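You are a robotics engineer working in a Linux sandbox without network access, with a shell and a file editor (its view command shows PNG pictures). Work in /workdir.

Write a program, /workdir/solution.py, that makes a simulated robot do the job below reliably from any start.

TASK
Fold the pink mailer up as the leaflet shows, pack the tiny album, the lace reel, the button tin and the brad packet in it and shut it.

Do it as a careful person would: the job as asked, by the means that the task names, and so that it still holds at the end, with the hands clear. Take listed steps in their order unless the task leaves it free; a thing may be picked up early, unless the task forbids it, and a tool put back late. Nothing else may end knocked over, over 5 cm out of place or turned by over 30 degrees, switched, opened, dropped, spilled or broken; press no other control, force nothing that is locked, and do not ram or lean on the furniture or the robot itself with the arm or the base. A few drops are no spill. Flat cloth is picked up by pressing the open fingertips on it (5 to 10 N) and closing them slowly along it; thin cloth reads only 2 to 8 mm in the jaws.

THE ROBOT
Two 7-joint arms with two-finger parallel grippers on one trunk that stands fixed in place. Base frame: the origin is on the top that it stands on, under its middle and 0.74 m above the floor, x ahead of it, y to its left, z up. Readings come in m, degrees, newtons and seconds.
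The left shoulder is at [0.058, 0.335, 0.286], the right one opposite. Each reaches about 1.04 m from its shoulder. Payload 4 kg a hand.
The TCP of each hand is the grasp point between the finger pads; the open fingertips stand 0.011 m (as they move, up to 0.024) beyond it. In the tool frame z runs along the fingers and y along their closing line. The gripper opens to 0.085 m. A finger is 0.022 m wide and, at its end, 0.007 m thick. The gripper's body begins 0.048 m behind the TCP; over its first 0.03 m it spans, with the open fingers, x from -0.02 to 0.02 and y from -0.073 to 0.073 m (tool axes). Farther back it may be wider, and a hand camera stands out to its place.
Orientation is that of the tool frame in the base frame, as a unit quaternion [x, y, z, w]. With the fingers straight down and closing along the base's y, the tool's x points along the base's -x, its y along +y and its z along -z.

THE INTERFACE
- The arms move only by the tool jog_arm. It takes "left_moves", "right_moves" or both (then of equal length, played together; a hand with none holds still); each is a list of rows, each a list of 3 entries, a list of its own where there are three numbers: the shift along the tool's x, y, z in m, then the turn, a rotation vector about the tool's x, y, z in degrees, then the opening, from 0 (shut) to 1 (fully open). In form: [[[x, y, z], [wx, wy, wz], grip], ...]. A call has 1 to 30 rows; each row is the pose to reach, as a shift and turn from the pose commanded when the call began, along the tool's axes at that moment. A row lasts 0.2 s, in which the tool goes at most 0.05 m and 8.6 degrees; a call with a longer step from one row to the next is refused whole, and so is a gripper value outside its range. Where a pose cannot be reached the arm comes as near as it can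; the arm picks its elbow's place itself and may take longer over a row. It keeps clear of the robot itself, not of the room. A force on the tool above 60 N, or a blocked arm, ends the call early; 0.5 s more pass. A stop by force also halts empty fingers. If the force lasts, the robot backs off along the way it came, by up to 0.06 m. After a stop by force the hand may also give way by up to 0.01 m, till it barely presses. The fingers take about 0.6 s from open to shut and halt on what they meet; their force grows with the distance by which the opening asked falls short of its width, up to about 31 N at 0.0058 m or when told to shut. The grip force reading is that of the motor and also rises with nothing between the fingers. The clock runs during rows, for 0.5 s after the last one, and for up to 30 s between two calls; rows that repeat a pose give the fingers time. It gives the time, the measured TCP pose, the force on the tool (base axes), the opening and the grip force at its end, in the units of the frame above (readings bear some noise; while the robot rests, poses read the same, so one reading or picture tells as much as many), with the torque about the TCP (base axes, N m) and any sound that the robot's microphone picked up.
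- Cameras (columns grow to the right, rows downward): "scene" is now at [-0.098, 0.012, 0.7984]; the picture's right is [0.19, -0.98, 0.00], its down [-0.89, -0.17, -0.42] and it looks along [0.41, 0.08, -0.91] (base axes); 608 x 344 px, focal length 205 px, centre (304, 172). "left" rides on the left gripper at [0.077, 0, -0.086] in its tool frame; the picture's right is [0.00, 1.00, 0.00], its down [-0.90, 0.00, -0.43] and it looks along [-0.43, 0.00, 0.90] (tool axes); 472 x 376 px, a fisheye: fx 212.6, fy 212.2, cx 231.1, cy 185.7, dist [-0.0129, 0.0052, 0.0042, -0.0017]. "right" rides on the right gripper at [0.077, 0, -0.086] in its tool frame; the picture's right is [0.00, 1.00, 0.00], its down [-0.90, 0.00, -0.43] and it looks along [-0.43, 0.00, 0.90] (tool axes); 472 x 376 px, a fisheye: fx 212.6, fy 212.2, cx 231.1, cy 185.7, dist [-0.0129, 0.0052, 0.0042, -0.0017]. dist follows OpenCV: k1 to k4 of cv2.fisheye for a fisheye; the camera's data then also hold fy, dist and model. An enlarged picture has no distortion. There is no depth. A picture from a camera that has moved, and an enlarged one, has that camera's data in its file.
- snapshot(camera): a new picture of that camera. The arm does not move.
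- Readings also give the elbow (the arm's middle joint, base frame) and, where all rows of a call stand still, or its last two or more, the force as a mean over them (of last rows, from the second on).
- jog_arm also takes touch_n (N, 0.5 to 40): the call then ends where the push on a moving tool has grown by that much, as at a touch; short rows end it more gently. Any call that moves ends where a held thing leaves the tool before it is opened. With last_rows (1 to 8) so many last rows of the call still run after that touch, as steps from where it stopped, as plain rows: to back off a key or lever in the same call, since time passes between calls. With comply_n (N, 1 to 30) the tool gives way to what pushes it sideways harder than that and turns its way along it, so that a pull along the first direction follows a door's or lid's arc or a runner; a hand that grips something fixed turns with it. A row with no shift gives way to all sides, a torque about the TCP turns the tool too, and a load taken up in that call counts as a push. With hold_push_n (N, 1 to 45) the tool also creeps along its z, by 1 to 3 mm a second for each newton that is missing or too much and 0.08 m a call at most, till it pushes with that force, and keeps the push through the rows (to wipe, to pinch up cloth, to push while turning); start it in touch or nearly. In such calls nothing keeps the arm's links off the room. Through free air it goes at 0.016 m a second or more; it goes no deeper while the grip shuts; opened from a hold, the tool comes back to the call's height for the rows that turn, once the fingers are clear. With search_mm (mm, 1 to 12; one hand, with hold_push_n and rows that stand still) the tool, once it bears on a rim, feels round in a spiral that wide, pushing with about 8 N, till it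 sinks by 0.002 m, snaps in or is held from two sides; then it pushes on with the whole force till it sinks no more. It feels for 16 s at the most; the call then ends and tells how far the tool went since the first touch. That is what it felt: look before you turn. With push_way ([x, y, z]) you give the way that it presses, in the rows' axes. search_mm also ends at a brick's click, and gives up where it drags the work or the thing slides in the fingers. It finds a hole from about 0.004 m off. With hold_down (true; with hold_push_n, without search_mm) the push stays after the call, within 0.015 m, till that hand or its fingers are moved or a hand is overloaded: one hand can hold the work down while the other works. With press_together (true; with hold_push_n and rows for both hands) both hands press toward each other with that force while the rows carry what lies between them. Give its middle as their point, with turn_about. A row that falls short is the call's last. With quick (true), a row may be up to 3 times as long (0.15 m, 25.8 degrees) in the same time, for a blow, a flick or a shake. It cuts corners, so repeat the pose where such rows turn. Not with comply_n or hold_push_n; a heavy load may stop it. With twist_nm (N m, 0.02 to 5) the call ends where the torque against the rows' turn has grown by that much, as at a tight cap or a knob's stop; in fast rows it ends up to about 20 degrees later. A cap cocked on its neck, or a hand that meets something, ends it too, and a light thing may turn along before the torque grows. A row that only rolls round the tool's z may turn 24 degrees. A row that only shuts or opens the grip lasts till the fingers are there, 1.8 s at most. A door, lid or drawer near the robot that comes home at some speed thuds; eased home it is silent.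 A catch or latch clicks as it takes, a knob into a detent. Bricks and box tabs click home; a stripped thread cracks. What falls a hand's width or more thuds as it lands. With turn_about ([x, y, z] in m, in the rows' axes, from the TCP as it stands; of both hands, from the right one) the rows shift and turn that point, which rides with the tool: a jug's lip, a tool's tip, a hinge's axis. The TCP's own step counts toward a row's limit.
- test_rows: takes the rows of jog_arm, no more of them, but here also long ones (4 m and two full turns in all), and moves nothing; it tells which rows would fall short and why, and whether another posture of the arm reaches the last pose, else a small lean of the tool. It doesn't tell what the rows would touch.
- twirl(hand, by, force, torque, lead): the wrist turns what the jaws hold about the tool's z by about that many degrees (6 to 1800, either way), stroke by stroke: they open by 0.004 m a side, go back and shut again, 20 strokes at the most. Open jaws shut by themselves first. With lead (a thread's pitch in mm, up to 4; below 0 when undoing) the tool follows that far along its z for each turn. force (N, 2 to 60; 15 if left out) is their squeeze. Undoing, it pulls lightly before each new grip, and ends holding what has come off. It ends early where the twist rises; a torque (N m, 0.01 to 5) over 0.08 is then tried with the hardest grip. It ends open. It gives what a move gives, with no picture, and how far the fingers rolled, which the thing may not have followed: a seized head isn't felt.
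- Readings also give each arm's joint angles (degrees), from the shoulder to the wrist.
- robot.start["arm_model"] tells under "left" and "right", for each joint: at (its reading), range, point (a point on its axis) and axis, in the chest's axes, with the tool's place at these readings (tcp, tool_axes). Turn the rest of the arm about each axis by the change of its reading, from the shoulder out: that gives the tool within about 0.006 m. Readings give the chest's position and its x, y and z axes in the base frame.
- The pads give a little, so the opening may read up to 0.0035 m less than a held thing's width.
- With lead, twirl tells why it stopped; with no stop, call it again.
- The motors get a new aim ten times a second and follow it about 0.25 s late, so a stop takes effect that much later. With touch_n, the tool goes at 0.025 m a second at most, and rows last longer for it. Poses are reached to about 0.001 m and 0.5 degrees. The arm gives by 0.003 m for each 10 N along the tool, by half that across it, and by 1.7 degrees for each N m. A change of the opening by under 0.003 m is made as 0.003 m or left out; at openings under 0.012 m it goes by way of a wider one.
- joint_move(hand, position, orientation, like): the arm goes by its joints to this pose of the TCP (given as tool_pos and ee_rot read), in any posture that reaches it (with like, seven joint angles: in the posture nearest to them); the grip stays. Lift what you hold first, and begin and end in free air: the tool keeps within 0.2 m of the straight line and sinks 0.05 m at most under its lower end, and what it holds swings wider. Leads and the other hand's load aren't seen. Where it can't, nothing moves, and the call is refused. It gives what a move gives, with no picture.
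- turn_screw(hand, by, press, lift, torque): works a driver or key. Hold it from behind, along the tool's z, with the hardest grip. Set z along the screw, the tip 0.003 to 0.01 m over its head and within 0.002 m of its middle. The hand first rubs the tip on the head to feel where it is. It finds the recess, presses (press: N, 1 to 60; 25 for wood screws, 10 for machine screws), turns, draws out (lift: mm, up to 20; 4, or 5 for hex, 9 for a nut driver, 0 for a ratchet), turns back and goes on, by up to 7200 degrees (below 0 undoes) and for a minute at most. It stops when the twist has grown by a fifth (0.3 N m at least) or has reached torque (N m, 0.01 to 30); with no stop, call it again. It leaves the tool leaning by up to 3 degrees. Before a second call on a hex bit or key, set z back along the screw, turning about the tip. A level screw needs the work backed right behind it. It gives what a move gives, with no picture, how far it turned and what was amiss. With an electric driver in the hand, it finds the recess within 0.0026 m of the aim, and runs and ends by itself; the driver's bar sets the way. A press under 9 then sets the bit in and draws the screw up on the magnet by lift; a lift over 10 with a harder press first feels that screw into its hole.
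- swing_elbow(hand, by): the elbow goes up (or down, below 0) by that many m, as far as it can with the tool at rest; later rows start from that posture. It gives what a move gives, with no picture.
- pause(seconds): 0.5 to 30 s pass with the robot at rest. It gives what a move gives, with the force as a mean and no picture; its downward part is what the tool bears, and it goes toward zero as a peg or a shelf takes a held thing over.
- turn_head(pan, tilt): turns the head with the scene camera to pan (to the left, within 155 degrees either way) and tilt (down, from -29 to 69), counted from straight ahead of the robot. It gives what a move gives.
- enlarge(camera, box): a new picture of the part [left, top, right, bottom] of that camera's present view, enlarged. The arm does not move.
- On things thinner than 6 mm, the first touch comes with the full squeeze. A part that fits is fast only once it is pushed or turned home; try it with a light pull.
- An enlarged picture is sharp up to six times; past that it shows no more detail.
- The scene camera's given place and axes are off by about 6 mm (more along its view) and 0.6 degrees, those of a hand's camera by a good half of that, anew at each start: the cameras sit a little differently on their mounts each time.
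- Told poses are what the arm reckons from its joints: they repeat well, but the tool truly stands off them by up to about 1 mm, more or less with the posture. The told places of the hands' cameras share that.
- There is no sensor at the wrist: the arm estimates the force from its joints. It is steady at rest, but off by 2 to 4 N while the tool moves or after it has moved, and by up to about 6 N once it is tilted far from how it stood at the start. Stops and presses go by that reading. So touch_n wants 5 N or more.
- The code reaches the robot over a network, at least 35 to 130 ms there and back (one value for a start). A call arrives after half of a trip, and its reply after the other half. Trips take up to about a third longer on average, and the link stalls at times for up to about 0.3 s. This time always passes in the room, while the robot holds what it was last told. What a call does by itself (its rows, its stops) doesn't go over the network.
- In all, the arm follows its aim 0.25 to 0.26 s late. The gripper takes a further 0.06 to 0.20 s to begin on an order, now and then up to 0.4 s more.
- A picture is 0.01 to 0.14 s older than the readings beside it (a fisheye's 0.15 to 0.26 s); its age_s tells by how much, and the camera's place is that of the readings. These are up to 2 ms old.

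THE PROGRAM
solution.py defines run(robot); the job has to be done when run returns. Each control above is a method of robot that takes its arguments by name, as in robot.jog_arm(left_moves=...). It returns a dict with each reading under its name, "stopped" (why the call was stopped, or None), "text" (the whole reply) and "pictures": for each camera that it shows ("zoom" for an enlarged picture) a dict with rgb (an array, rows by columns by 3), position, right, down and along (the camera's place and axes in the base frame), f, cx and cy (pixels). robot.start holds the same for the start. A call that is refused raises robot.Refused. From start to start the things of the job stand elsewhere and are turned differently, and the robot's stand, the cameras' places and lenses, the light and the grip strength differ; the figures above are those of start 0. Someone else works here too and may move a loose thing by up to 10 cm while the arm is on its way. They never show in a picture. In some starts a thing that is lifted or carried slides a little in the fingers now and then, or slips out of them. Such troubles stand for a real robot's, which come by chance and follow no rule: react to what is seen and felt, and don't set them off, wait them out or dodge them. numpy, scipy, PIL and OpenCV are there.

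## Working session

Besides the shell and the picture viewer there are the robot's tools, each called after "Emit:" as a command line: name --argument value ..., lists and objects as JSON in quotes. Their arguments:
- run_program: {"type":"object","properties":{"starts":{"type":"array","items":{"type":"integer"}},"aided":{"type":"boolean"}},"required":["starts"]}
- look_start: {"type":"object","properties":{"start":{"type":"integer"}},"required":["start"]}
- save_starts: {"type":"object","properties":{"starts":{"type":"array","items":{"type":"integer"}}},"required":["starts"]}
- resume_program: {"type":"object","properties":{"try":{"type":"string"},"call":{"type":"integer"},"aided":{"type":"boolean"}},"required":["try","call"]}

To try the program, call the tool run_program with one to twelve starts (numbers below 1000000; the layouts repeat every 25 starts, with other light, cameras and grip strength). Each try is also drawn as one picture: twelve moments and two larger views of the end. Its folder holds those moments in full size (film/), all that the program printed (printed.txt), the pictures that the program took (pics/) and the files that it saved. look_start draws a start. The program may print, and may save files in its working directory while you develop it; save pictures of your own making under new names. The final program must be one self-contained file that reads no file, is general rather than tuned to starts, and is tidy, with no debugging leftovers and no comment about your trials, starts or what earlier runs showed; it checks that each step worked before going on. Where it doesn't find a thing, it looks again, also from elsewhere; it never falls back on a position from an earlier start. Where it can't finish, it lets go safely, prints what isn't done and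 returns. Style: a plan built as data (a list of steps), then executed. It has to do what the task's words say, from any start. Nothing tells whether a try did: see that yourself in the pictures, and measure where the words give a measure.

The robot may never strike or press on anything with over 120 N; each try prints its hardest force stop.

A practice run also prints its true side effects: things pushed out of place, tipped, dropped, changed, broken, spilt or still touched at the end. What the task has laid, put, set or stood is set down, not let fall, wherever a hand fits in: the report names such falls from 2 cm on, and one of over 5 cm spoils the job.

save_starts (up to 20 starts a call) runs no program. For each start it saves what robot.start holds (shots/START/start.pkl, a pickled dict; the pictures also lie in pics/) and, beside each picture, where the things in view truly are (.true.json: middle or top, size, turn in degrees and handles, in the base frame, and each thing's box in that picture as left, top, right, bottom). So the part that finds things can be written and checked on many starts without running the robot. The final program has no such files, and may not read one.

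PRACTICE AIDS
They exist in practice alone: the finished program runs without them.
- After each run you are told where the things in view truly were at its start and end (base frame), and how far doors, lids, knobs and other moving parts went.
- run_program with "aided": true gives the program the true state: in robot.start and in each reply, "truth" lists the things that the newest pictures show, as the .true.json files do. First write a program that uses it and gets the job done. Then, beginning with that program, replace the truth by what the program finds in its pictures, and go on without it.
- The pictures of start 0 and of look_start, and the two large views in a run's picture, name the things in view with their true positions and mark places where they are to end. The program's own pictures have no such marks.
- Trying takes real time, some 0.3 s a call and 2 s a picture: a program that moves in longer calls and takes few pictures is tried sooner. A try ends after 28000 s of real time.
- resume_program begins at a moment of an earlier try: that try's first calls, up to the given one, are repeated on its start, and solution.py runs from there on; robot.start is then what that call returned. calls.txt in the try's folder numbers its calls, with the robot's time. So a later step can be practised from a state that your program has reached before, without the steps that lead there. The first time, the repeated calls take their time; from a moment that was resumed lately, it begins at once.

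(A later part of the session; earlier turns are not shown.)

Emit:
run_program --starts '[262,266,269,270,289,273]' --aided true

```text
start 262: the program ran to its end; ended at 973 s after 401 calls; force stops 0; side effects: none; picture: runs/112_start262/film.png
truly, at the start (base frame, m): pink mailer middle [0.299, -0.174, 0.002], turned 65.0 degrees; tiny album middle [0.253, 0.15, 0.014], turned 79.0 degrees; pink mailer inside top [0.295, -0.172, 0.003], turned 65.0 degrees; lace reel middle [0.274, 0.232, 0.014], turned 76.0 degrees; button tin middle [0.35, 0.125, 0.014], turned 68.0 degrees; brad packet middle [0.37, 0.205, 0.013], turned 72.0 degrees; wooden goods platter middle [0.311, 0.176, 0.005], turned 76.0 degrees; pink mailer front wall middle [0.389, -0.215, 0.002], turned to 0.0 degrees (shut 90.0, open 0.0); pink mailer right front ear middle [0.444, -0.092, 0.002], turned to -0.0 degrees (shut 90.0, open 0.0); pink mailer right outer wall middle [0.358, -0.046, 0.002], turned to 0.0 degrees (shut 90.0, open 0.0); pink mailer right wall top middle [0.373, -0.013, 0.002], turned to 0.0 degrees (shut 90.0, open 0.0); pink mailer right inner wall middle [0.388, 0.019, 0.002], turned to 0.0 degrees (shut 90.0, open 0.0); pink mailer left front ear middle [0.332, -0.337, 0.002], turned to -0.0 degrees (shut 90.0, open 0.0); pink mailer back wall middle [0.209, -0.132, 0.002], turned to -0.0 degrees (shut 90.0, open 0.0); pink mailer right back ear middle [0.267, -0.01, 0.002], turned to 0.0 degrees (shut 90.0, open 0.0); pink mailer left outer wall middle [0.24, -0.302, 0.002], turned to 0.0 degrees (shut 90.0, open 0.0)
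truly, at the end (base frame, m): pink mailer middle [0.417, -0.161, 0.002], turned -91.0 degrees; pink mailer right wall top middle [0.414, -0.267, 0.066], turned to 91.9 degrees (shut 90.0, open 0.0); pink mailer right outer wall middle [0.414, -0.27, 0.034], turned to 89.6 degrees (shut 90.0, open 0.0); pink mailer right lid wing middle [0.414, -0.256, 0.04], turned to 95.2 degrees (shut 90.0, open 0.0); pink mailer right inner wall middle [0.415, -0.263, 0.034], turned to 87.5 degrees (shut 90.0, open 0.0); pink mailer lid middle [0.417, -0.161, 0.064], turned to 90.9 degrees (shut 90.0, open 0.0); pink mailer back wall middle [0.483, -0.163, 0.034], turned to 91.1 degrees (shut 90.0, open 0.0); pink mailer front wall middle [0.35, -0.16, 0.034], turned to 89.2 degrees (shut 90.0, open 0.0); pink mailer tuck flap middle [0.353, -0.16, 0.033], turned to 88.8 degrees (shut 90.0, open 0.0)
truly, parts that move: pink mailer front wall turns from 90 (shut) to 0 (open) degrees: 0 at the start, 0 to 160.8 on the way, 89.2 at the end; pink mailer right front ear turns from 90 (shut) to 0 (open) degrees: -0 at the start, -77.1 to 153.9 on the way, 89.6 at the end; pink mailer right outer wall turns from 90 (shut) to 0 (open) degrees: 0 at the start, -0.1 to 90.5 on the way, 89.6 at the end; pink mailer right wall top turns from 90 (shut) to 0 (open) degrees: 0 at the start, -0.4 to 94.5 on the way, 91.9 at the end; pink mailer right inner wall turns from 90 (shut) to 0 (open) degrees: 0 at the start, 0 to 127.2 on the way, 87.5 at the end; pink mailer left front ear turns from 90 (shut) to 0 (open) degrees: -0 at the start, -77.1 to 153.5 on the way, 89.6 at the end; pink mailer back wall turns from 90 (shut) to 0 (open) degrees: -0 at the start, -0.2 to 148.2 on the way,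 91.1 at the end; pink mailer right back ear turns from 90 (shut) to 0 (open) degrees: 0 at the start, -28.5 to 149 on the way, 89.6 at the end
calibrated: error [-1.  -0.2  0.4] mount [  0.1 -10.3  -0.5  -0.3  -0.1  -0.9]
#37 t=122 hfwu R26 w0 -> 57 moved [0, -1, 0] fw=58
#51 t=169 ffw R34 w0 -> 94 moved [0, -1, 0] fw=94 lfe=-42 rfe=-42
#65 t=194 DRAG r23 to [400, -278, -90] miss 2
#65 t=230 lbw L50 w0 -> 43 moved [1, 1, 0] bw=41 lfe=-42 rfe=-42
#88 t=276 fbw L72 w0 -> 90 moved [-2, -1, 1] lbe=-14 rfe=-42 rbe=-14
#100 t=321 flbei L48 w0 -> 85 moved [0, 0, 0] bw=83 lbe=85 rfe=-42 rbe=-14
#117 t=339 flfei L43 w0 -> 88 moved [0, 1, 0] fw=88 bw=83 lfe=88 lbe=85 rfe=-42 rbe=-14
#122 t=383 frbei R24 w0 -> 86 moved [2, -3, 0] fw=88 bw=82 lfe=88 lbe=85 rbe=85
#137 t=416 DRAG r26 to [420, -378, -80] miss 2
#137 t=452 frfei R37 w0 -> 89 moved [3, -4, 0] fw=88 bw=81 lfe=88 lbe=85 rfe=88 rbe=85
#163 t=492 hliwu L93 w0 -> 19 moved [0, -1, 0] fw=88 bw=81 liw=22 rfe=88 rbe=85
   heard 196 click, click
#178 t=548 rlsi L39 w0 -> 90 moved [4, 0, -1] fw=88 bw=88 liw=86 rfe=88 rbe=85
#203 t=585 hriwu R68 w0 -> 25 moved [2, -4, 0] fw=88 bw=88 lwt=93 liw=86 riw=22
#219 t=612 DRAG r44 to [419, -78, -50] miss 3
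   heard 246 click, click
#219 t=665 rrsi R25 w0 -> 86 moved [4, 1, 2] lwt=93 liw=87 riw=87
   stopped 269 jog_arm stopped in row 5 (right hand): the force on the tool changed by as much as was asked; the commanded pose now lies on the row's line, as far along as the tool go
#251 t=707 pack the tiny album True [-0.2 -0.9] 0
#275 t=744 pack the lace reel True [ 0.2 -3.5] 33
#297 t=757 DRAG r49 to [419, -158, -90] miss 3
   good 309 button tin right error [-3.  -0.5  0. ]
#297 t=801 pack the button tin True [1. 1.] -54
#327 t=835 pack the brad packet True [-0.4  0.5] 0
#348 t=860 bt L63 w0 -> 66 moved [0, 1, 0] lw=-7 rwt=93 riw=87
#359 t=883 flwi L40 w0 -> 92 moved [0, 0, 0] lwt=92 lw=92 rwt=93 riw=87
#366 t=929 frwi R16 w0 -> 95 moved [-2, -2, -2] lwt=92 liw=87 lw=92 rwt=92 rw=95
#384 t=961 sl R32 w1 -> 90 moved [0, 0, 0] lwt=92 liw=87 lw=92
The mailer is folded, packed and shut.

start 266: the program ran to its end; ended at 1022 s after 438 calls; force stops 0; side effects: none; picture: runs/112_start266/film.png
truly, at the start (base frame, m): pink mailer middle [0.317, -0.195, 0.002], turned 88.0 degrees; tiny album middle [0.183, 0.199, 0.014], turned 22.0 degrees; pink mailer inside top [0.313, -0.195, 0.003], turned 88.0 degrees; lace reel middle [0.263, 0.227, 0.014], turned 19.0 degrees; button tin middle [0.216, 0.104, 0.014], turned 11.0 degrees; brad packet middle [0.293, 0.131, 0.013], turned 15.0 degrees; pink mailer front wall middle [0.415, -0.198, 0.002], turned to 0.0 degrees (shut 90.0, open 0.0); pink mailer right front ear middle [0.418, -0.063, 0.002], turned to -0.0 degrees (shut 90.0, open 0.0); pink mailer left front ear middle [0.411, -0.332, 0.002], turned to -0.0 degrees (shut 90.0, open 0.0); pink mailer right outer wall middle [0.32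, -0.054, 0.002], turned to 0.0 degrees (shut 90.0, open 0.0); pink mailer right wall top middle [0.321, -0.018, 0.002], turned to 0.0 degrees (shut 90.0, open 0.0); pink mailer left outer wall middle [0.313, -0.336, 0.002], turned to 0.0 degrees (shut 90.0, open 0.0); pink mailer right inner wall middle [0.322, 0.017, 0.002], turned to 0.0 degrees (shut 90.0, open 0.0); wooden goods platter middle [0.237, 0.165, 0.005], turned 19.0 degrees; pink mailer left wall top middle [0.312, -0.372, 0.002], turned to 0.0 degrees (shut 90.0, open 0.0); pink mailer back wall middle [0.217, -0.192, 0.002], turned to -0.0 degrees (shut 90.0, open 0.0)
truly, at the end (base frame, m): pink mailer middle [0.368, -0.263, 0.002], turned -130.0 degrees; pink mailer right wall top middle [0.3, -0.344, 0.066], turned to 91.7 degrees (shut 90.0, open 0.0); pink mailer lid middle [0.368, -0.264, 0.064], turned to 90.8 degrees (shut 90.0, open 0.0); pink mailer back wall middle [0.418, -0.306, 0.034], turned to 91.1 degrees (shut 90.0, open 0.0); pink mailer right lid wing middle [0.307, -0.336, 0.04], turned to 95.3 degrees (shut 90.0, open 0.0); pink mailer right inner wall middle [0.302, -0.341, 0.034], turned to 87.7 degrees (shut 90.0, open 0.0); pink mailer right outer wall middle [0.298, -0.346, 0.034], turned to 89.6 degrees (shut 90.0, open 0.0); pink mailer left wall top middle [0.435, -0.183, 0.067], turned to 88.1 degrees (shut 90.0, open 0.0); pink mailer left lid wing middle [0.429, -0.19, 0.04], turned to 92.0 degrees (shut 90.0, open 0.0); pink mailer tuck flap middle [0.319, -0.222, 0.033], turned to 88.8 degrees (shut 90.0, open 0.0); pink mailer left inner wall middle [0.433, -0.186, 0.035], turned to 91.3 degrees (shut 90.0, open 0.0); pink mailer front wall middle [0.316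, -0.22, 0.034], turned to 89.2 degrees (shut 90.0, open 0.0); pink mailer left outer wall middle [0.438, -0.18, 0.034], turned to 89.6 degrees (shut 90.0, open 0.0)
truly, parts that move: pink mailer front wall turns from 90 (shut) to 0 (open) degrees: 0 at the start, 0 to 160.3 on the way, 89.2 at the end; pink mailer right front ear turns from 90 (shut) to 0 (open) degrees: -0 at the start, -75.4 to 152.5 on the way, 89.6 at the end; pink mailer left front ear turns from 90 (shut) to 0 (open) degrees: -0 at the start, -75.4 to 153.2 on the way, 89.6 at the end; pink mailer right outer wall turns from 90 (shut) to 0 (open) degrees: 0 at the start, -0.1 to 90.4 on the way, 89.6 at the end; pink mailer right wall top turns from 90 (shut) to 0 (open) degrees: 0 at the start, -0.4 to 94.3 on the way, 91.7 at the end; pink mailer left outer wall turns from 90 (shut) to 0 (open) degrees: 0 at the start, -0.1 to 90.4 on the way, 89.6 at the end; pink mailer right inner wall turns from 90 (shut) to 0 (open) degrees: 0 at the start, 0 to 126.9 on the way, 87.7 at the end; pink mailer left wall top turns from 90 (shut) to 0 (open) degrees: 0 at the start, -0.1 to 89.8 on the way, 88.1 at the end
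calibrated: error [-1.4 -0.6  0.4] mount [ -4.3 -14.9   6.3  -0.3  -0.1   0.2]
#37 t=112 hfwu R26 w0 -> 54 moved [-1, -2, 0] fw=57
#51 t=138 ffw R38 w2 -> 93 moved [0, -1, 0] fw=93 lfe=-41 rfe=-41
#59 t=174 DRAG r18 to [347, -441, -90] miss 2
#59 t=202 lbw L41 w0 -> 42 moved [1, 0, 0] bw=41 lfe=-41 rfe=-41
#83 t=247 fbw L43 w0 -> 88 moved [-4, -2, 1] lbe=-11 rfe=-41 rbe=-11
#95 t=290 flbei L48 w0 -> 85 moved [-1, 0, 0] bw=81 lbe=85 rfe=-41 rbe=-11
#112 t=335 flfei L30 w0 -> 88 moved [1, 0, 0] fw=87 bw=81 lfe=87 rfe=-41 rbe=-11
#129 t=371 frbei R44 w0 -> 84 moved [2, -5, 0] fw=87 bw=82 lfe=87 lbe=84 rbe=84
#143 t=394 frfei R24 w0 -> 85 moved [0, -1, 0] fw=88 bw=82 lfe=87 lbe=84
#151 t=433 hliwu L67 w0 -> 20 moved [0, 0, 0] fw=88 bw=82 liw=22 rfe=87 rbe=84
#167 t=449 DRAG r36 to [367, -401, 260] miss 2
   heard 196 click, click
#167 t=500 rlsi L39 w0 -> 90 moved [4, -2, -1] bw=88 rfe=87 rbe=84
#200 t=542 hriwu R94 w0 -> 21 moved [3, -5, 0] bw=88
#219 t=570 DRAG r16 to [369, -61, -40] miss 2
   heard 246 click, click
#219 t=633 rrsi R17 w0 -> 86 moved [3, 0, 1] riw=87
   stopped 262 jog_arm stopped in row 3 (right hand): the force on the tool changed by as much as was asked; the commanded pose now lies on the row's line, as far along as the tool go
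#251 t=674 pack the tiny album False [-333.3   54.5] -29
pack the tiny album: the tiny album is not in the fingers
#269 t=719 pack the tiny album True [ 0.  -4.9] -1
#293 t=757 pack the lace reel True [0.8 0.3] 34
   stopped 331 jog_arm stopped in row 4 (right hand): the force on the tool changed by as much as was asked; the commanded pose now lies on the row's line, as far along as the tool go
#315 t=795 pack the button tin True [ 0.6 -0.7] -5
#337 t=813 DRAG l20 to [368, -261, -90] miss 2
#337 t=845 pack the brad packet True [ 0.4 -1.1] 0
#368 t=873 bt L72 w0 -> 65 moved [0, 0, 0] lw=-7 rwt=92 riw=87
#381 t=903 flwi L53 w0 -> 92 moved [-1, 0, 0] lwt=88 lw=92 rwt=92 riw=87
#390 t=947 frwi R26 w0 -> 95 moved [-2, -3, -1] lwt=88 lw=92 rwt=92 rw=96
#405 t=974 DRAG l18 to [368, -261, 230] miss 1
#405 t=1015 sl R29 w1 -> 90 moved [1, -2, 0] lwt=88 lw=92
The mailer is folded, packed and shut.

start 269: the program ran to its end; ended at 717 s after 303 calls; force stops 0; side effects: none; picture: runs/112_start269/film.png
truly, at the start (base frame, m): pink mailer middle [0.214, -0.178, 0.002], turned 79.0 degrees; tiny album middle [0.369, 0.149, 0.014], turned -178.0 degrees; pink mailer inside top [0.21, -0.177, 0.003], turned 79.0 degrees; lace reel middle [0.284, 0.149, 0.014], turned 179.0 degrees; button tin middle [0.37, 0.249, 0.014], turned 171.0 degrees; brad packet middle [0.288, 0.249, 0.013], turned 175.0 degrees; pink mailer right front ear middle [0.336, -0.065, 0.002], turned to -0.0 degrees (shut 90.0, open 0.0); wooden goods platter middle [0.33, 0.199, 0.005], turned 179.0 degrees; pink mailer front wall middle [0.311, -0.197, 0.002], turned to 0.0 degrees (shut 90.0, open 0.0); pink mailer right outer wall middle [0.241, -0.04, 0.002], turned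 to 0.0 degrees (shut 90.0, open 0.0); pink mailer right wall top middle [0.248, -0.005, 0.002], turned to 0.0 degrees (shut 90.0, open 0.0); pink mailer right inner wall middle [0.255, 0.03, 0.002], turned to 0.0 degrees (shut 90.0, open 0.0); pink mailer left front ear middle [0.284, -0.329, 0.002], turned to -0.0 degrees (shut 90.0, open 0.0); pink mailer right back ear middle [0.144, -0.027, 0.002], turned to 0.0 degrees (shut 90.0, open 0.0)
truly, at the end (base frame, m): pink mailer middle [0.387, -0.279, 0.002], turned -87.0 degrees; tiny album middle [0.372, -0.083, 0.01], turned 0.0 degrees; pink mailer inside top [0.391, -0.278, 0.003], turned -87.0 degrees; lace reel middle [0.283, 0.162, 0.014], turned 178.0 degrees; button tin middle [0.373, 0.265, 0.014], turned 169.0 degrees; brad packet middle [0.289, 0.262, 0.013], turned 174.0 degrees; pink mailer tuck flap middle [0.456, -0.275, 0.225], turned to -0.0 degrees (shut 90.0, open 0.0); pink mailer right lid wing middle [0.462, -0.396, 0.133], turned to 0.0 degrees (shut 90.0, open 0.0); pink mailer lid middle [0.455, -0.275, 0.132], turned to 0.1 degrees (shut 90.0, open 0.0); pink mailer right wall top middle [0.393, -0.384, 0.066], turned to 92.8 degrees (shut 90.0, open 0.0); pink mailer right back ear middle [0.43, -0.382, 0.033], turned to 89.6 degrees (shut 90.0, open 0.0); pink mailer right outer wall middle [0.393, -0.387, 0.034], turned to 89.6 degrees (shut 90.0, open 0.0); pink mailer right inner wall middle [0.393, -0.38, 0.034], turned to 86.5 degrees (shut 90.0, open 0.0); pink mailer left lid wing middle [0.448, -0.154, 0.133], turned to 0.9 degrees (shut 90.0, open 0.0); pink mailer back wall middle [0.454, -0.275, 0.034], turned to 89.4 degrees (shut 90.0, open 0.0); pink mailer front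 wall middle [0.321, -0.282, 0.034], turned to 90.1 degrees (shut 90.0, open 0.0)
truly, parts that move: pink mailer right front ear turns from 90 (shut) to 0 (open) degrees: -0 at the start, -76.5 to 153.7 on the way, 89.6 at the end; pink mailer front wall turns from 90 (shut) to 0 (open) degrees: 0 at the start, 0 to 160.7 on the way, 90.1 at the end; pink mailer right outer wall turns from 90 (shut) to 0 (open) degrees: 0 at the start, -0.1 to 90.4 on the way, 89.6 at the end; pink mailer right wall top turns from 90 (shut) to 0 (open) degrees: 0 at the start, -0.3 to 94.6 on the way, 92.8 at the end; pink mailer right inner wall turns from 90 (shut) to 0 (open) degrees: 0 at the start, 0 to 125.4 on the way, 86.5 at the end; pink mailer left front ear turns from 90 (shut) to 0 (open) degrees: -0 at the start, -76.5 to 152 on the way, 89.6 at the end; pink mailer right back ear turns from 90 (shut) to 0 (open) degrees: 0 at the start, -24.8 to 148.7 on the way, 89.6 at the end; pink mailer back wall turns from 90 (shut) to 0 (open) degrees: -0 at the start, -0.1 to 146.4 on the way, 89.4 at the end
calibrated: error [ 0.8 -0.9 -0.2] mount [  3.  -11.   -6.2  -0.6  -0.4   0.5]
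   track 51 error [ 0.6 -0.4 -0.1] rw -27/0
#37 t=112 hfwu R9 w2 -> 51 moved [0, 0, 0] fw=53
   track 59 error [ 0.8 -0.6  0.2] rw -27/0
#51 t=132 ffw R54 w9 -> 93 moved [0, -1, 0] fw=93 lfe=-42 rfe=-42
#59 t=162 DRAG r31 to [352, -360, -90] miss 2
#59 t=193 lbw L53 w0 -> 43 moved [2, 0, 0] bw=40 rfe=-42
#82 t=238 fbw L92 w0 -> 89 moved [-5, -2, 1] lbe=-11 rfe=-42 rbe=-11
#94 t=282 flbei L43 w0 -> 85 moved [-1, 0, 0] bw=82 lbe=86 rfe=-42 rbe=-11
#111 t=306 flfei L30 w0 -> 86 moved [0, 0, 0] fw=88 bw=82 lfe=87 rfe=-42 rbe=-11
#118 t=350 frbei R27 w0 -> 85 moved [2, -3, 0] fw=88 bw=81 lfe=87 lbe=86 rbe=85
#135 t=372 DRAG r34 to [372, -400, 280] miss 1
#135 t=404 frfei R26 w0 -> 89 moved [3, -5, 0] fw=88 bw=80 lfe=87 lbe=86 rfe=88
#162 t=441 hliwu L74 w0 -> 21 moved [1, -1, 0] fw=88 bw=79 liw=24 rfe=88 rbe=84
#177 t=457 DRAG r38 to [372, -400, -100] miss 0
   heard 205 click, click
#177 t=506 rlsi L39 w0 -> 90 moved [4, -2, -1] bw=88 rfe=88 rbe=84
#209 t=547 hriwu R94 w0 -> 22 moved [3, -4, 0] bw=88
#227 t=575 DRAG r16 to [372, -40, -40] miss 2
   heard 255 click, click
#227 t=639 rrsi R23 w0 -> 86 moved [2, 1, 1] riw=86
#260 t=659 DRAG l24 to [372, -260, -90] miss 2
   heard 281 thud
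   flight 281 left miss 33 force 4
#260 t=687 pack the tiny album False [-435.3  -37.2] 3
pack the tiny album: the left hand did not get there
   good 284 tiny album scene not seen
   good 286 tiny album scene not seen
   stopped 294 jog_arm stopped in row 2 (left hand): the force on the tool changed by as much as was asked; the commanded pose now lies on the row's line, as far along as the tool got
#283 t=714 pack the tiny album False [-195.2  -31.8] 0
pack the tiny album: the tiny album is not in the fingers
Stopped: could not pack the tiny album.
Not done: pack the tiny album; pack the lace reel; pack the button tin; pack the brad packet; bend the tuck; fold the left wing in; fold the right wing in; shut the lid

start 270: the program ran to its end; ended at 924 s after 388 calls; force stops 0; side effects: none; picture: runs/112_start270/film.png
truly, at the start (base frame, m): pink mailer middle [0.36, -0.261, 0.002], turned 118.0 degrees; tiny album middle [0.319, 0.209, 0.014], turned -99.0 degrees; pink mailer inside top [0.357, -0.263, 0.003], turned 118.0 degrees; lace reel middle [0.302, 0.126, 0.014], turned -102.0 degrees; button tin middle [0.221, 0.229, 0.014], turned -110.0 degrees; brad packet middle [0.205, 0.149, 0.013], turned -106.0 degrees; pink mailer front wall middle [0.448, -0.214, 0.002], turned to 0.0 degrees (shut 90.0, open 0.0); pink mailer left front ear middle [0.51, -0.334, 0.002], turned to -0.0 degrees (shut 90.0, open 0.0); pink mailer left outer wall middle [0.427, -0.385, 0.002], turned to 0.0 degrees (shut 90.0, open 0.0); pink mailer left wall top middle [0.443, -0.417, 0.002], turned to 0.0 degrees (shut 90.0, open 0.0); pink mailer left inner wall middle [0.46, -0.448, 0.002], turned to 0.0 degrees (shut 90.0, open 0.0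); pink mailer right front ear middle [0.383, -0.096, 0.002], turned to -0.0 degrees (shut 90.0, open 0.0); pink mailer back wall middle [0.273, -0.307, 0.002], turned to -0.0 degrees (shut 90.0, open 0.0); pink mailer left back ear middle [0.337, -0.426, 0.002], turned to 0.0 degrees (shut 90.0, open 0.0); pink mailer right outer wall middle [0.294, -0.136, 0.002], turned to 0.0 degrees (shut 90.0, open 0.0); wooden goods platter middle [0.262, 0.18, 0.005], turned -102.0 degrees
truly, at the end (base frame, m): pink mailer right wall top middle [0.413, -0.184, 0.066], turned to 92.4 degrees (shut 90.0, open 0.0); pink mailer right outer wall middle [0.413, -0.188, 0.034], turned to 89.6 degrees (shut 90.0, open 0.0); pink mailer right lid wing middle [0.413, -0.174, 0.04], turned to 94.2 degrees (shut 90.0, open 0.0); pink mailer right inner wall middle [0.413, -0.18, 0.034], turned to 87.0 degrees (shut 90.0, open 0.0)
truly, parts that move: pink mailer front wall turns from 90 (shut) to 0 (open) degrees: 0 at the start, 0 to 159.8 on the way, 89.2 at the end; pink mailer left front ear turns from 90 (shut) to 0 (open) degrees: -0 at the start, -73.5 to 151 on the way, 89.6 at the end; pink mailer left outer wall turns from 90 (shut) to 0 (open) degrees: 0 at the start, -0.1 to 90.4 on the way, 89.6 at the end; pink mailer left wall top turns from 90 (shut) to 0 (open) degrees: 0 at the start, -0.2 to 92.1 on the way, 90.2 at the end; pink mailer left inner wall turns from 90 (shut) to 0 (open) degrees: 0 at the start, 0 to 125 on the way, 89.2 at the end; pink mailer right front ear turns from 90 (shut) to 0 (open) degrees: -0 at the start, -73.5 to 152 on the way, 89.6 at the end; pink mailer back wall turns from 90 (shut) to 0 (open) degrees: -0 at the start, -0.4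 to 148 on the way, 91.1 at the end; pink mailer left back ear turns from 90 (shut) to 0 (open) degrees: 0 at the start, -27.9 to 151.4 on the way, 89.6 at the end
calibrated: error [ 0.  -0.1 -0. ] mount [-3.5 -5.4  0.  -0.6  0.5 -0.1]
#37 t=121 hfwu R9 w0 -> 55 moved [-1, -6, 0] fw=56
#51 t=167 ffw L49 w0 -> 93 moved [0, 2, 0] fw=92 lfe=-40 rfe=-40
#67 t=189 DRAG r80 to [452, -159, 270] miss 1
#67 t=222 lbw L51 w0 -> 44 moved [1, 1, 0] bw=41 lfe=-40 rfe=-40
#88 t=266 fbw L48 w0 -> 91 moved [-2, -1, 1] lbe=-13 rfe=-40 rbe=-13
#100 t=313 flbei L48 w0 -> 88 moved [0, 0, 0] bw=83 lbe=86 rfe=-40 rbe=-13
#118 t=337 flfei L43 w0 -> 86 moved [-1, 1, 0] fw=88 bw=83 lfe=86 lbe=86 rfe=-40 rbe=-13
#125 t=376 frbei R41 w0 -> 87 moved [1, -1, 0] fw=88 bw=83 lfe=86 lbe=86 rbe=86
#139 t=399 DRAG r65 to [472, -79, -90] miss 1
#139 t=432 frfei R22 w0 -> 88 moved [1, 0, 0] fw=88 bw=82 lfe=86 lbe=86 rfe=87 rbe=86
#164 t=472 hliwu L75 w0 -> 22 moved [0, 0, 0] fw=88 bw=82 liw=23 rfe=87 rbe=86
   heard 194 click, click
#180 t=523 rlsi L39 w0 -> 87 moved [2, 0, 0] fw=88 bw=88 liw=88 rfe=87 rbe=86
#199 t=556 hriwu R64 w0 -> 22 moved [1, -1, 0] fw=88 bw=88 liw=88 riw=23
   heard 228 click, click
#216 t=614 rrsi R17 w0 -> 88 moved [6, -2, 1] riw=86
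   stopped 250 jog_arm stopped in row 5 (left hand): the force on the tool changed by as much as was asked; the commanded pose now lies on the row's line, as far along as the tool got
#234 t=658 pack the tiny album True [ 1.2 -0.3] 0
   stopped 273 jog_arm stopped in row 5 (right hand): the force on the tool changed by as much as was asked; the commanded pose now lies on the row's line, as far along as the tool go
#258 t=694 pack the lace reel True [ 0.1 -0.3] -56
#280 t=728 pack the button tin True [ 0.1 -0.8] 87
   stopped 316 jog_arm stopped in row 5 (left hand): the force on the tool changed by as much as was asked; the commanded pose now lies on the row's line, as far along as the tool got
#302 t=765 pack the brad packet True [0.4 0. ] 0
#323 t=792 bt L64 w0 -> 66 moved [1, 0, 0] lw=-7 rwt=93 riw=86
#334 t=816 flwi L46 w0 -> 91 moved [-1, 1, 1] lw=93 rwt=93 riw=86
#342 t=852 frwi R41 w0 -> 95 moved [-1, -2, -1] lw=93 rwt=93 rw=94
#356 t=875 DRAG r68 to [412, -79, -90] miss 2
#356 t=917 sl R41 w1 -> 90 moved [1, 0, 1] lw=93
The mailer is folded, packed and shut.

start 289: the program ran to its end; ended at 991 s after 429 calls; force stops 0; side effects: none; picture: runs/112_start289/film.png
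truly, at the start (base frame, m): pink mailer middle [0.213, -0.074, 0.002], turned 62.0 degrees; tiny album middle [0.309, 0.325, 0.014], turned 72.0 degrees; pink mailer inside top [0.209, -0.072, 0.003], turned 62.0 degrees; lace reel middle [0.339, 0.404, 0.014], turned 69.0 degrees; button tin middle [0.402, 0.289, 0.014], turned 61.0 degrees; brad packet middle [0.432, 0.366, 0.013], turned 65.0 degrees; pink mailer right front ear middle [0.362, 0.0, 0.002], turned to -0.0 degrees (shut 90.0, open 0.0); pink mailer right wall top middle [0.295, 0.082, 0.002], turned to 0.0 degrees (shut 90.0, open 0.0); pink mailer right outer wall middle [0.279, 0.051, 0.002], turned to 0.0 degrees (shut 90.0, open 0.0); wooden goods platter middle [0.37, 0.344, 0.005], turned 69.0 degrees; pink mailer right inner wall middle [0.312, 0.114, 0.002], turned to 0.0 degrees (shut 90.0, open 0.0); pink mailer front wall middle [0.3, -0.12, 0.002], turned to 0.0 degrees (shut 90.0, open 0.0); pink mailer right back ear middle [0.189, 0.091, 0.002], turned to 0.0 degrees (shut 90.0, open 0.0); pink mailer back wall middle [0.125, -0.028, 0.002], turned to -0.0 degrees (shut 90.0, open 0.0); album binding leaflet middle [0.489, 0.996, 0.233], turned 45.0 degrees
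truly, at the end (base frame, m): pink mailer middle [0.43, 0.106, 0.002], turned -94.0 degrees; pink mailer inside top [0.434, 0.106, 0.003], turned -94.0 degrees; brad packet middle [0.465, 0.148, 0.012], turned 86.0 degrees; pink mailer left wall top middle [0.437, 0.211, 0.066], turned to 91.7 degrees (shut 90.0, open 0.0); wooden goods platter middle [0.377, 0.343, 0.005], turned 71.0 degrees; pink mailer left outer wall middle [0.438, 0.215, 0.034], turned to 89.6 degrees (shut 90.0, open 0.0); pink mailer left lid wing middle [0.436, 0.201, 0.04], turned to 96.1 degrees (shut 90.0, open 0.0); pink mailer left inner wall middle [0.437, 0.208, 0.034], turned to 87.7 degrees (shut 90.0, open 0.0)
truly, parts that move: pink mailer right front ear turns from 90 (shut) to 0 (open) degrees: -0 at the start, -72.8 to 153.2 on the way, 89.6 at the end; pink mailer right wall top turns from 90 (shut) to 0 (open) degrees: 0 at the start, -0.3 to 92.5 on the way, 90.9 at the end; pink mailer right outer wall turns from 90 (shut) to 0 (open) degrees: 0 at the start, -0.1 to 90.5 on the way, 89.6 at the end; pink mailer right inner wall turns from 90 (shut) to 0 (open) degrees: 0 at the start, 0 to 127.1 on the way, 88.5 at the end; pink mailer front wall turns from 90 (shut) to 0 (open) degrees: 0 at the start, 0 to 159.5 on the way, 89.2 at the end; pink mailer right back ear turns from 90 (shut) to 0 (open) degrees: 0 at the start, -45.8 to 149.8 on the way, 89.6 at the end; pink mailer back wall turns from 90 (shut) to 0 (open) degrees: -0 at the start, -0.6 to 152.3 on the way, 91.1 at the end; pink mailer left front ear turns from 90 (shut) to 0 (open) degrees: -0 at the start, -72.8 to 152.8 on the way, 89.6 at the end
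calibrated: error [-1.  -0.3  0.3] mount [ 4.2  1.8 -7.6 -0.1 -0.6  0. ]
#37 t=99 hfwu L25 w2 -> 52 moved [-1, 2, 0] fw=54
#51 t=128 ffw L34 w9 -> 93 moved [0, 0, 0] fw=92 lfe=-39 rfe=-39
#65 t=162 DRAG l107 to [319, -36, -105] miss 2
#65 t=192 lbw R75 w1 -> 43 moved [1, -2, 0] bw=41 lfe=-39 rfe=-39
#90 t=235 fbw R24 w1 -> 94 moved [-3, 0, -1] lfe=-39 lbe=-24 rbe=-24
#102 t=268 flbei L26 w0 -> 86 moved [-1, 1, 0] bw=85 lbe=86 rfe=-39 rbe=-24
#116 t=293 DRAG r91 to [447, 63, -135] miss 2
#116 t=323 flfei L43 w0 -> 88 moved [1, 0, 0] fw=87 bw=84 lfe=87 lbe=86 rfe=-39 rbe=-24
#138 t=345 DRAG r114 to [489, 105, -115] miss 1
#138 t=393 frbei R30 w0 -> 86 moved [1, 0, 0] bw=86 lfe=87 lbe=86 rbe=86
#164 t=409 frfei R43 w0 -> 86 moved [0, 0, 0] fw=88 bw=86 lfe=87 lbe=86 rfe=87 rbe=86
#169 t=447 hliwu L64 w0 -> 20 moved [0, 1, 0] fw=88 bw=86 liw=19 rfe=87 rbe=86
#184 t=471 DRAG r112 to [390, 6, -135] miss 2
   heard 211 click, click
#184 t=526 rlsi L29 w0 -> 87 moved [2, -1, -1] bw=88 liw=86 rfe=87 rbe=86
#216 t=560 DRAG l89 to [560, 205, -115] miss 1
#216 t=600 hriwu R135 w0 -> 20 moved [3, 2, -1] bw=88 lwt=93 liw=87 riw=20
   heard 252 click, click
#240 t=644 rrsi R30 w0 -> 91 moved [5, 1, 0] lwt=93 liw=87 riw=88
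   REFUSED joint_move it found no way there; nothing moved
   REFUSED joint_move it found no way there; nothing moved
   REFUSED joint_move it found no way there; nothing moved
   stopped 280 jog_arm stopped in row 5 (left hand): the force on the tool changed by as much as was asked; the commanded pose now lies on the row's line, as far along as the tool got
#258 t=689 pack the tiny album True [0.3 0.4] 0
#286 t=723 pack the lace reel True [0.4 0.9] 57
#306 t=759 pack the button tin True [0.1 1.2] -26
#329 t=784 pack the brad packet True [0.2 2. ] 0
#348 t=808 DRAG l89 to [432, 105, -95] miss 1
#348 t=836 bt R64 w1 -> 66 moved [1, 0, 0] lwt=93 liw=87 rw=-7
#366 t=884 flwi L28 w0 -> 96 moved [-2, 2, 1] lwt=92 lw=96 riw=88 rw=-7
#383 t=924 frwi R24 w0 -> 94 moved [-1, -2, -1] lwt=92 liw=87 lw=96 rw=94
#399 t=981 sl L37 w0 -> 90 moved [0, 1, 0] rw=94
The mailer is folded, packed and shut.

start 273: the program ran to its end; ended at 1232 s after 561 calls; force stops 0; side effects: none; picture: runs/112_start273/film.png
truly, at the start (base frame, m): pink mailer middle [0.193, -0.168, 0.002], turned -22.0 degrees; tiny album middle [0.565, -0.145, 0.014], turned 148.0 degrees; pink mailer inside top [0.194, -0.164, 0.003], turned -22.0 degrees; lace reel middle [0.495, -0.097, 0.014], turned 145.0 degrees; button tin middle [0.622, -0.063, 0.014], turned 137.0 degrees; brad packet middle [0.555, -0.016, 0.013], turned 141.0 degrees; wooden goods platter middle [0.561, -0.081, 0.005], turned 145.0 degrees; pink mailer right inner wall middle [0.39, -0.246, 0.002], turned to 0.0 degrees (shut 90.0, open 0.0); pink mailer right wall top middle [0.357, -0.233, 0.002], turned to 0.1 degrees (shut 90.0, open 0.0); pink mailer right front ear middle [0.282, -0.309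, 0.002], turned to 0.0 degrees (shut 90.0, open 0.0); pink mailer right outer wall middle [0.324, -0.22, 0.002], turned to 0.1 degrees (shut 90.0, open 0.0); pink mailer right lid wing middle [0.378, -0.029, 0.002], turned to 0.2 degrees (shut 90.0, open 0.0); pink mailer right back ear middle [0.354, -0.127, 0.002], turned to 0.0 degrees (shut 90.0, open 0.0); pink mailer tuck flap middle [0.299, 0.102, 0.002], turned to 0.0 degrees (shut 90.0, open 0.0); mailer leaflet middle [0.225, -0.04, 0.136], turned -100.0 degrees; pink mailer lid middle [0.265, 0.015, 0.002], turned to -0.0 degrees (shut 90.0, open 0.0)
truly, at the end (base frame, m): pink mailer middle [0.48, -0.322, 0.002], turned -112.0 degrees; pink mailer right wall top middle [0.441, -0.42, 0.066], turned to 92.0 degrees (shut 90.0, open 0.0); pink mailer lid middle [0.48, -0.322, 0.064], turned to 90.9 degrees (shut 90.0, open 0.0); pink mailer right lid wing middle [0.445, -0.409, 0.04], turned to 97.3 degrees (shut 90.0, open 0.0); pink mailer right outer wall middle [0.44, -0.423, 0.034], turned to 89.6 degrees (shut 90.0, open 0.0); pink mailer right inner wall middle [0.442, -0.416, 0.034], turned to 87.4 degrees (shut 90.0, open 0.0); pink mailer back wall middle [0.541, -0.346, 0.034], turned to 91.1 degrees (shut 90.0, open 0.0); pink mailer front wall middle [0.418, -0.297, 0.034], turned to 89.2 degrees (shut 90.0, open 0.0); pink mailer tuck flap middle [0.42, -0.298, 0.033], turned to 88.8 degrees (shut 90.0, open 0.0); pink mailer left wall top middle [0.519, -0.224, 0.066], turned to 92.1 degrees (shut 90.0, open 0.0); pink mailer left lid wing middle [0.515, -0.234, 0.04], turned to 94.9 degrees (shut 90.0, open 0.0); pink mailer left inner wall middle [0.517, -0.228, 0.034], turned to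 87.2 degrees (shut 90.0, open 0.0); pink mailer left outer wall middle [0.52, -0.221, 0.034], turned to 89.6 degrees (shut 90.0, open 0.0)
truly, parts that move: pink mailer right inner wall turns from 90 (shut) to 0 (open) degrees: 0 at the start, 0 to 129 on the way, 87.4 at the end; pink mailer right wall top turns from 90 (shut) to 0 (open) degrees: 0.1 at the start, 0 to 94.2 on the way, 92 at the end; pink mailer right front ear turns from 90 (shut) to 0 (open) degrees: 0 at the start, -78.8 to 149 on the way, 89.6 at the end; pink mailer right outer wall turns from 90 (shut) to 0 (open) degrees: 0.1 at the start, -0.1 to 90.5 on the way, 89.6 at the end; pink mailer right lid wing turns from 90 (shut) to 0 (open) degrees: 0.2 at the start, -22.7 to 168.4 on the way, 97.3 at the end; pink mailer right back ear turns from 90 (shut) to 0 (open) degrees: 0 at the start, -36.9 to 150.7 on the way, 89.6 at the end; pink mailer tuck flap turns from 90 (shut) to 0 (open) degrees: 0 at the start, -1.4 to 123.8 on the way, 88.8 at the end; pink mailer lid turns from 90 (shut) to 0 (open) degrees: -0 at the start, -4.6 to 90.9 on the way, 90.9 at the end
calibrated: error [-0.3  0.2  0.7] mount [ 1.9  6.3 -4.6  0.3 -0.1  0.2]
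   track 123 took 3 pictures
#108 t=244 hfwu L2 w0 -> 55 moved [1, 3, 0] fw=56
#142 t=290 ffw R14 w4 -> 93 moved [1, -1, 0] fw=94 lfe=-44
#158 t=325 DRAG l27 to [280, -300, -110] miss 1
#158 t=350 lbw R45 w1 -> 43 moved [2, -2, 0] bw=40 lfe=-44 rfe=-44
#180 t=369 DRAG l25 to [260, -320, -120] miss 1
#180 t=419 fbw R20 w1 -> 89 moved [0, -1, -1] lfe=-44 lbe=-19 rbe=-19
#204 t=446 DRAG l32 to [340, -320, -80] miss 0
#204 t=496 flbei L38 w0 -> 84 moved [3, -1, 0] bw=85 lbe=85 rfe=-44 rbe=-19
#233 t=519 flfei L25 w0 -> 86 moved [0, 0, 0] bw=85 lfe=87 rfe=-44 rbe=-19
#240 t=564 frbei R26 w0 -> 87 moved [0, -2, 0] bw=82 lfe=87 lbe=85 rbe=86
#256 t=586 DRAG r32 to [440, -320, -70] miss 2
#256 t=615 frfei R43 w0 -> 88 moved [2, -4, 0] bw=82 lfe=87 lbe=85 rfe=85 rbe=86
#281 t=656 hliwu L104 w0 -> 18 moved [3, -1, 0] bw=82 liw=20 rfe=85 rbe=86
   heard 314 click, click
#297 t=710 rlsi L19 w0 -> 90 moved [4, 0, 0] bw=88 liw=86 rfe=85 rbe=86
#321 t=725 DRAG r19 to [360, 20, -90] miss 4
#321 t=771 hriwu R34 w0 -> 21 moved [1, 1, 0] bw=88 lwt=93 liw=86 riw=24
   heard 358 click, click
#345 t=825 rrsi R17 w0 -> 96 moved [2, 0, 1] lwt=93 liw=87 riw=87
#364 t=849 DRAG l4 to [300, -280, -120] miss 1
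   good 375 tiny album scene not seen
#364 t=902 pack the tiny album True [0.4 0.9] 1
#403 t=942 pack the lace reel True [ 0.4 -0.9] 41
#425 t=980 pack the button tin True [-0.9 -1.6] 11
#448 t=1018 pack the brad packet True [ 0.8 -2.1] 0
#470 t=1050 bt R51 w1 -> 66 moved [1, -1, 1] lwt=93 liw=87 rw=-8
#485 t=1086 flwi L28 w0 -> 91 moved [-2, 5, 2] lwt=92 lw=95 rwt=93 riw=87 rw=-8
#501 t=1116 DRAG r55 to [480, -320, 250] miss 4
#501 t=1154 frwi R39 w0 -> 97 moved [-2, -3, -2] lwt=92 liw=87 lw=95 rwt=92 riw=87 rw=98
   track 543 error [1.4 0.8 0.8] l 58/91
#530 t=1183 sl R40 w1 -> 90 moved [0, 0, 0] lwt=92 liw=87 lw=95
The mailer is folded, packed and shut.
```

```bash
cd /workdir; sed -n '260,303p' runs/112_start269/calls.txt | tr '\n' ';'; ls runs/112_start269/pics | grep png | tail -14 | tr '\n' ' '; ls runs/112_start269/film; ls runs/112_start269/*.pkl | tail -4; cat sheet.py
```

```text
260 638.8 s enlarge;261 642.0 s jog_arm;262 650.5 s joint_move;263 651.6 s jog_arm;264 651.7 s enlarge;265 653.9 s jog_arm;266 657.3 s jog_arm;267 659.4 s jog_arm;268 659.5 s enlarge;269 659.6 s enlarge;270 661.5 s joint_move;271 664.5 s joint_move;272 667.7 s joint_move;273 668.9 s jog_arm;274 668.9 s snapshot;275 670.2 s jog_arm;276 671.9 s jog_arm;277 673.5 s jog_arm;278 675.0 s jog_arm;279 677.8 s joint_move;280 684.4 s joint_move;281 685.7 s joint_move;282 686.8 s joint_move;283 686.8 s enlarge;284 687.0 s enlarge;285 692.1 s joint_move;286 692.2 s enlarge;287 692.3 s snapshot;288 692.4 s enlarge;289 697.2 s joint_move;290 699.3 s joint_move;291 700.6 s jog_arm;292 700.7 s snapshot;293 701.9 s jog_arm;294 703.2 s jog_arm;295 705.2 s jog_arm;296 706.0 s jog_arm;297 707.3 s jog_arm;298 708.3 s jog_arm;299 709.7 s joint_move;300 713.9 s joint_move;301 713.9 s enlarge;302 716.2 s joint_move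;303 717.3 s joint_move;279_zoom.png 282_zoom.png 298_zoom.png 302_zoom.png 306_zoom.png 307_zoom.png 313_left.png 322_zoom.png 323_zoom.png 325_zoom.png 326_scene.png 327_zoom.png 331_left.png 340_zoom.png 00_0s.png
01_21s.png
02_63s.png
03_96s.png
04_124s.png
05_160s.png
06_204s.png
07_275s.png
08_347s.png
09_478s.png
10_596s.png
11_717s.png
runs/112_start269/state_51.pkl
runs/112_start269/state_59.pkl
runs/112_start269/state_82.pkl
runs/112_start269/state_94.pkl
import sys,glob,cv2,numpy as np,os
run=sorted(glob.glob('runs/*'))[-1] if sys.argv[1]=='-' else glob.glob('runs/'+sys.argv[1]+'*')[0]
pat=sys.argv[2] if len(sys.argv)>2 else '*'
fs=[f for p in pat.split(',') for f in glob.glob(f'{run}/pics/{p}.png') if not os.path.basename(f).startswith('000')]
fs=sorted(set(fs))
if len(sys.argv)>3: fs=eval('fs['+sys.argv[3]+']')
cols=int(sys.argv[4]) if len(sys.argv)>4 else 3
sc=float(sys.argv[5]) if len(sys.argv)>5 else 1
ims=[(255*(cv2.imread(f)/255.)**float(os.environ.get("G",1))).astype("u1") for f in fs]
H=max(i.shape[0] for i in ims);W=max(i.shape[1] for i in ims)
o=np.zeros((H*((len(ims)+cols-1)//cols),W*min(cols,len(ims)),3),'u1')
for k,(i,f) in enumerate(zip(ims,fs)):
    cv2.putText(i,os.path.basename(f)[:-4],(3,15),0,.5,(0,255,255),1)
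    o[k//cols*H:k//cols*H+i.shape[0],k%cols*W:k%cols*W+i.shape[1]]=i
cv2.imwrite('pics/s.png',cv2.resize(o,None,fx=sc,fy=sc,interpolation=cv2.INTER_AREA));print(run,len(fs))
```

```bash
cd /workdir; python3 sheet.py 112_start269 '306_*,307_*,313_*,322_*,323_*,325_*,326_*,327_*,331_*,340_*' ':' 3 0.75; ls runs/112_start269/*.pkl
```

```text
runs/112_start269 10
runs/112_start269/log.pkl
runs/112_start269/state_111.pkl
runs/112_start269/state_118.pkl
runs/112_start269/state_135.pkl
runs/112_start269/state_162.pkl
runs/112_start269/state_177.pkl
runs/112_start269/state_209.pkl
runs/112_start269/state_227.pkl
runs/112_start269/state_260.pkl
runs/112_start269/state_283.pkl
runs/112_start269/state_37.pkl
runs/112_start269/state_51.pkl
runs/112_start269/state_59.pkl
runs/112_start269/state_82.pkl
runs/112_start269/state_94.pkl
```

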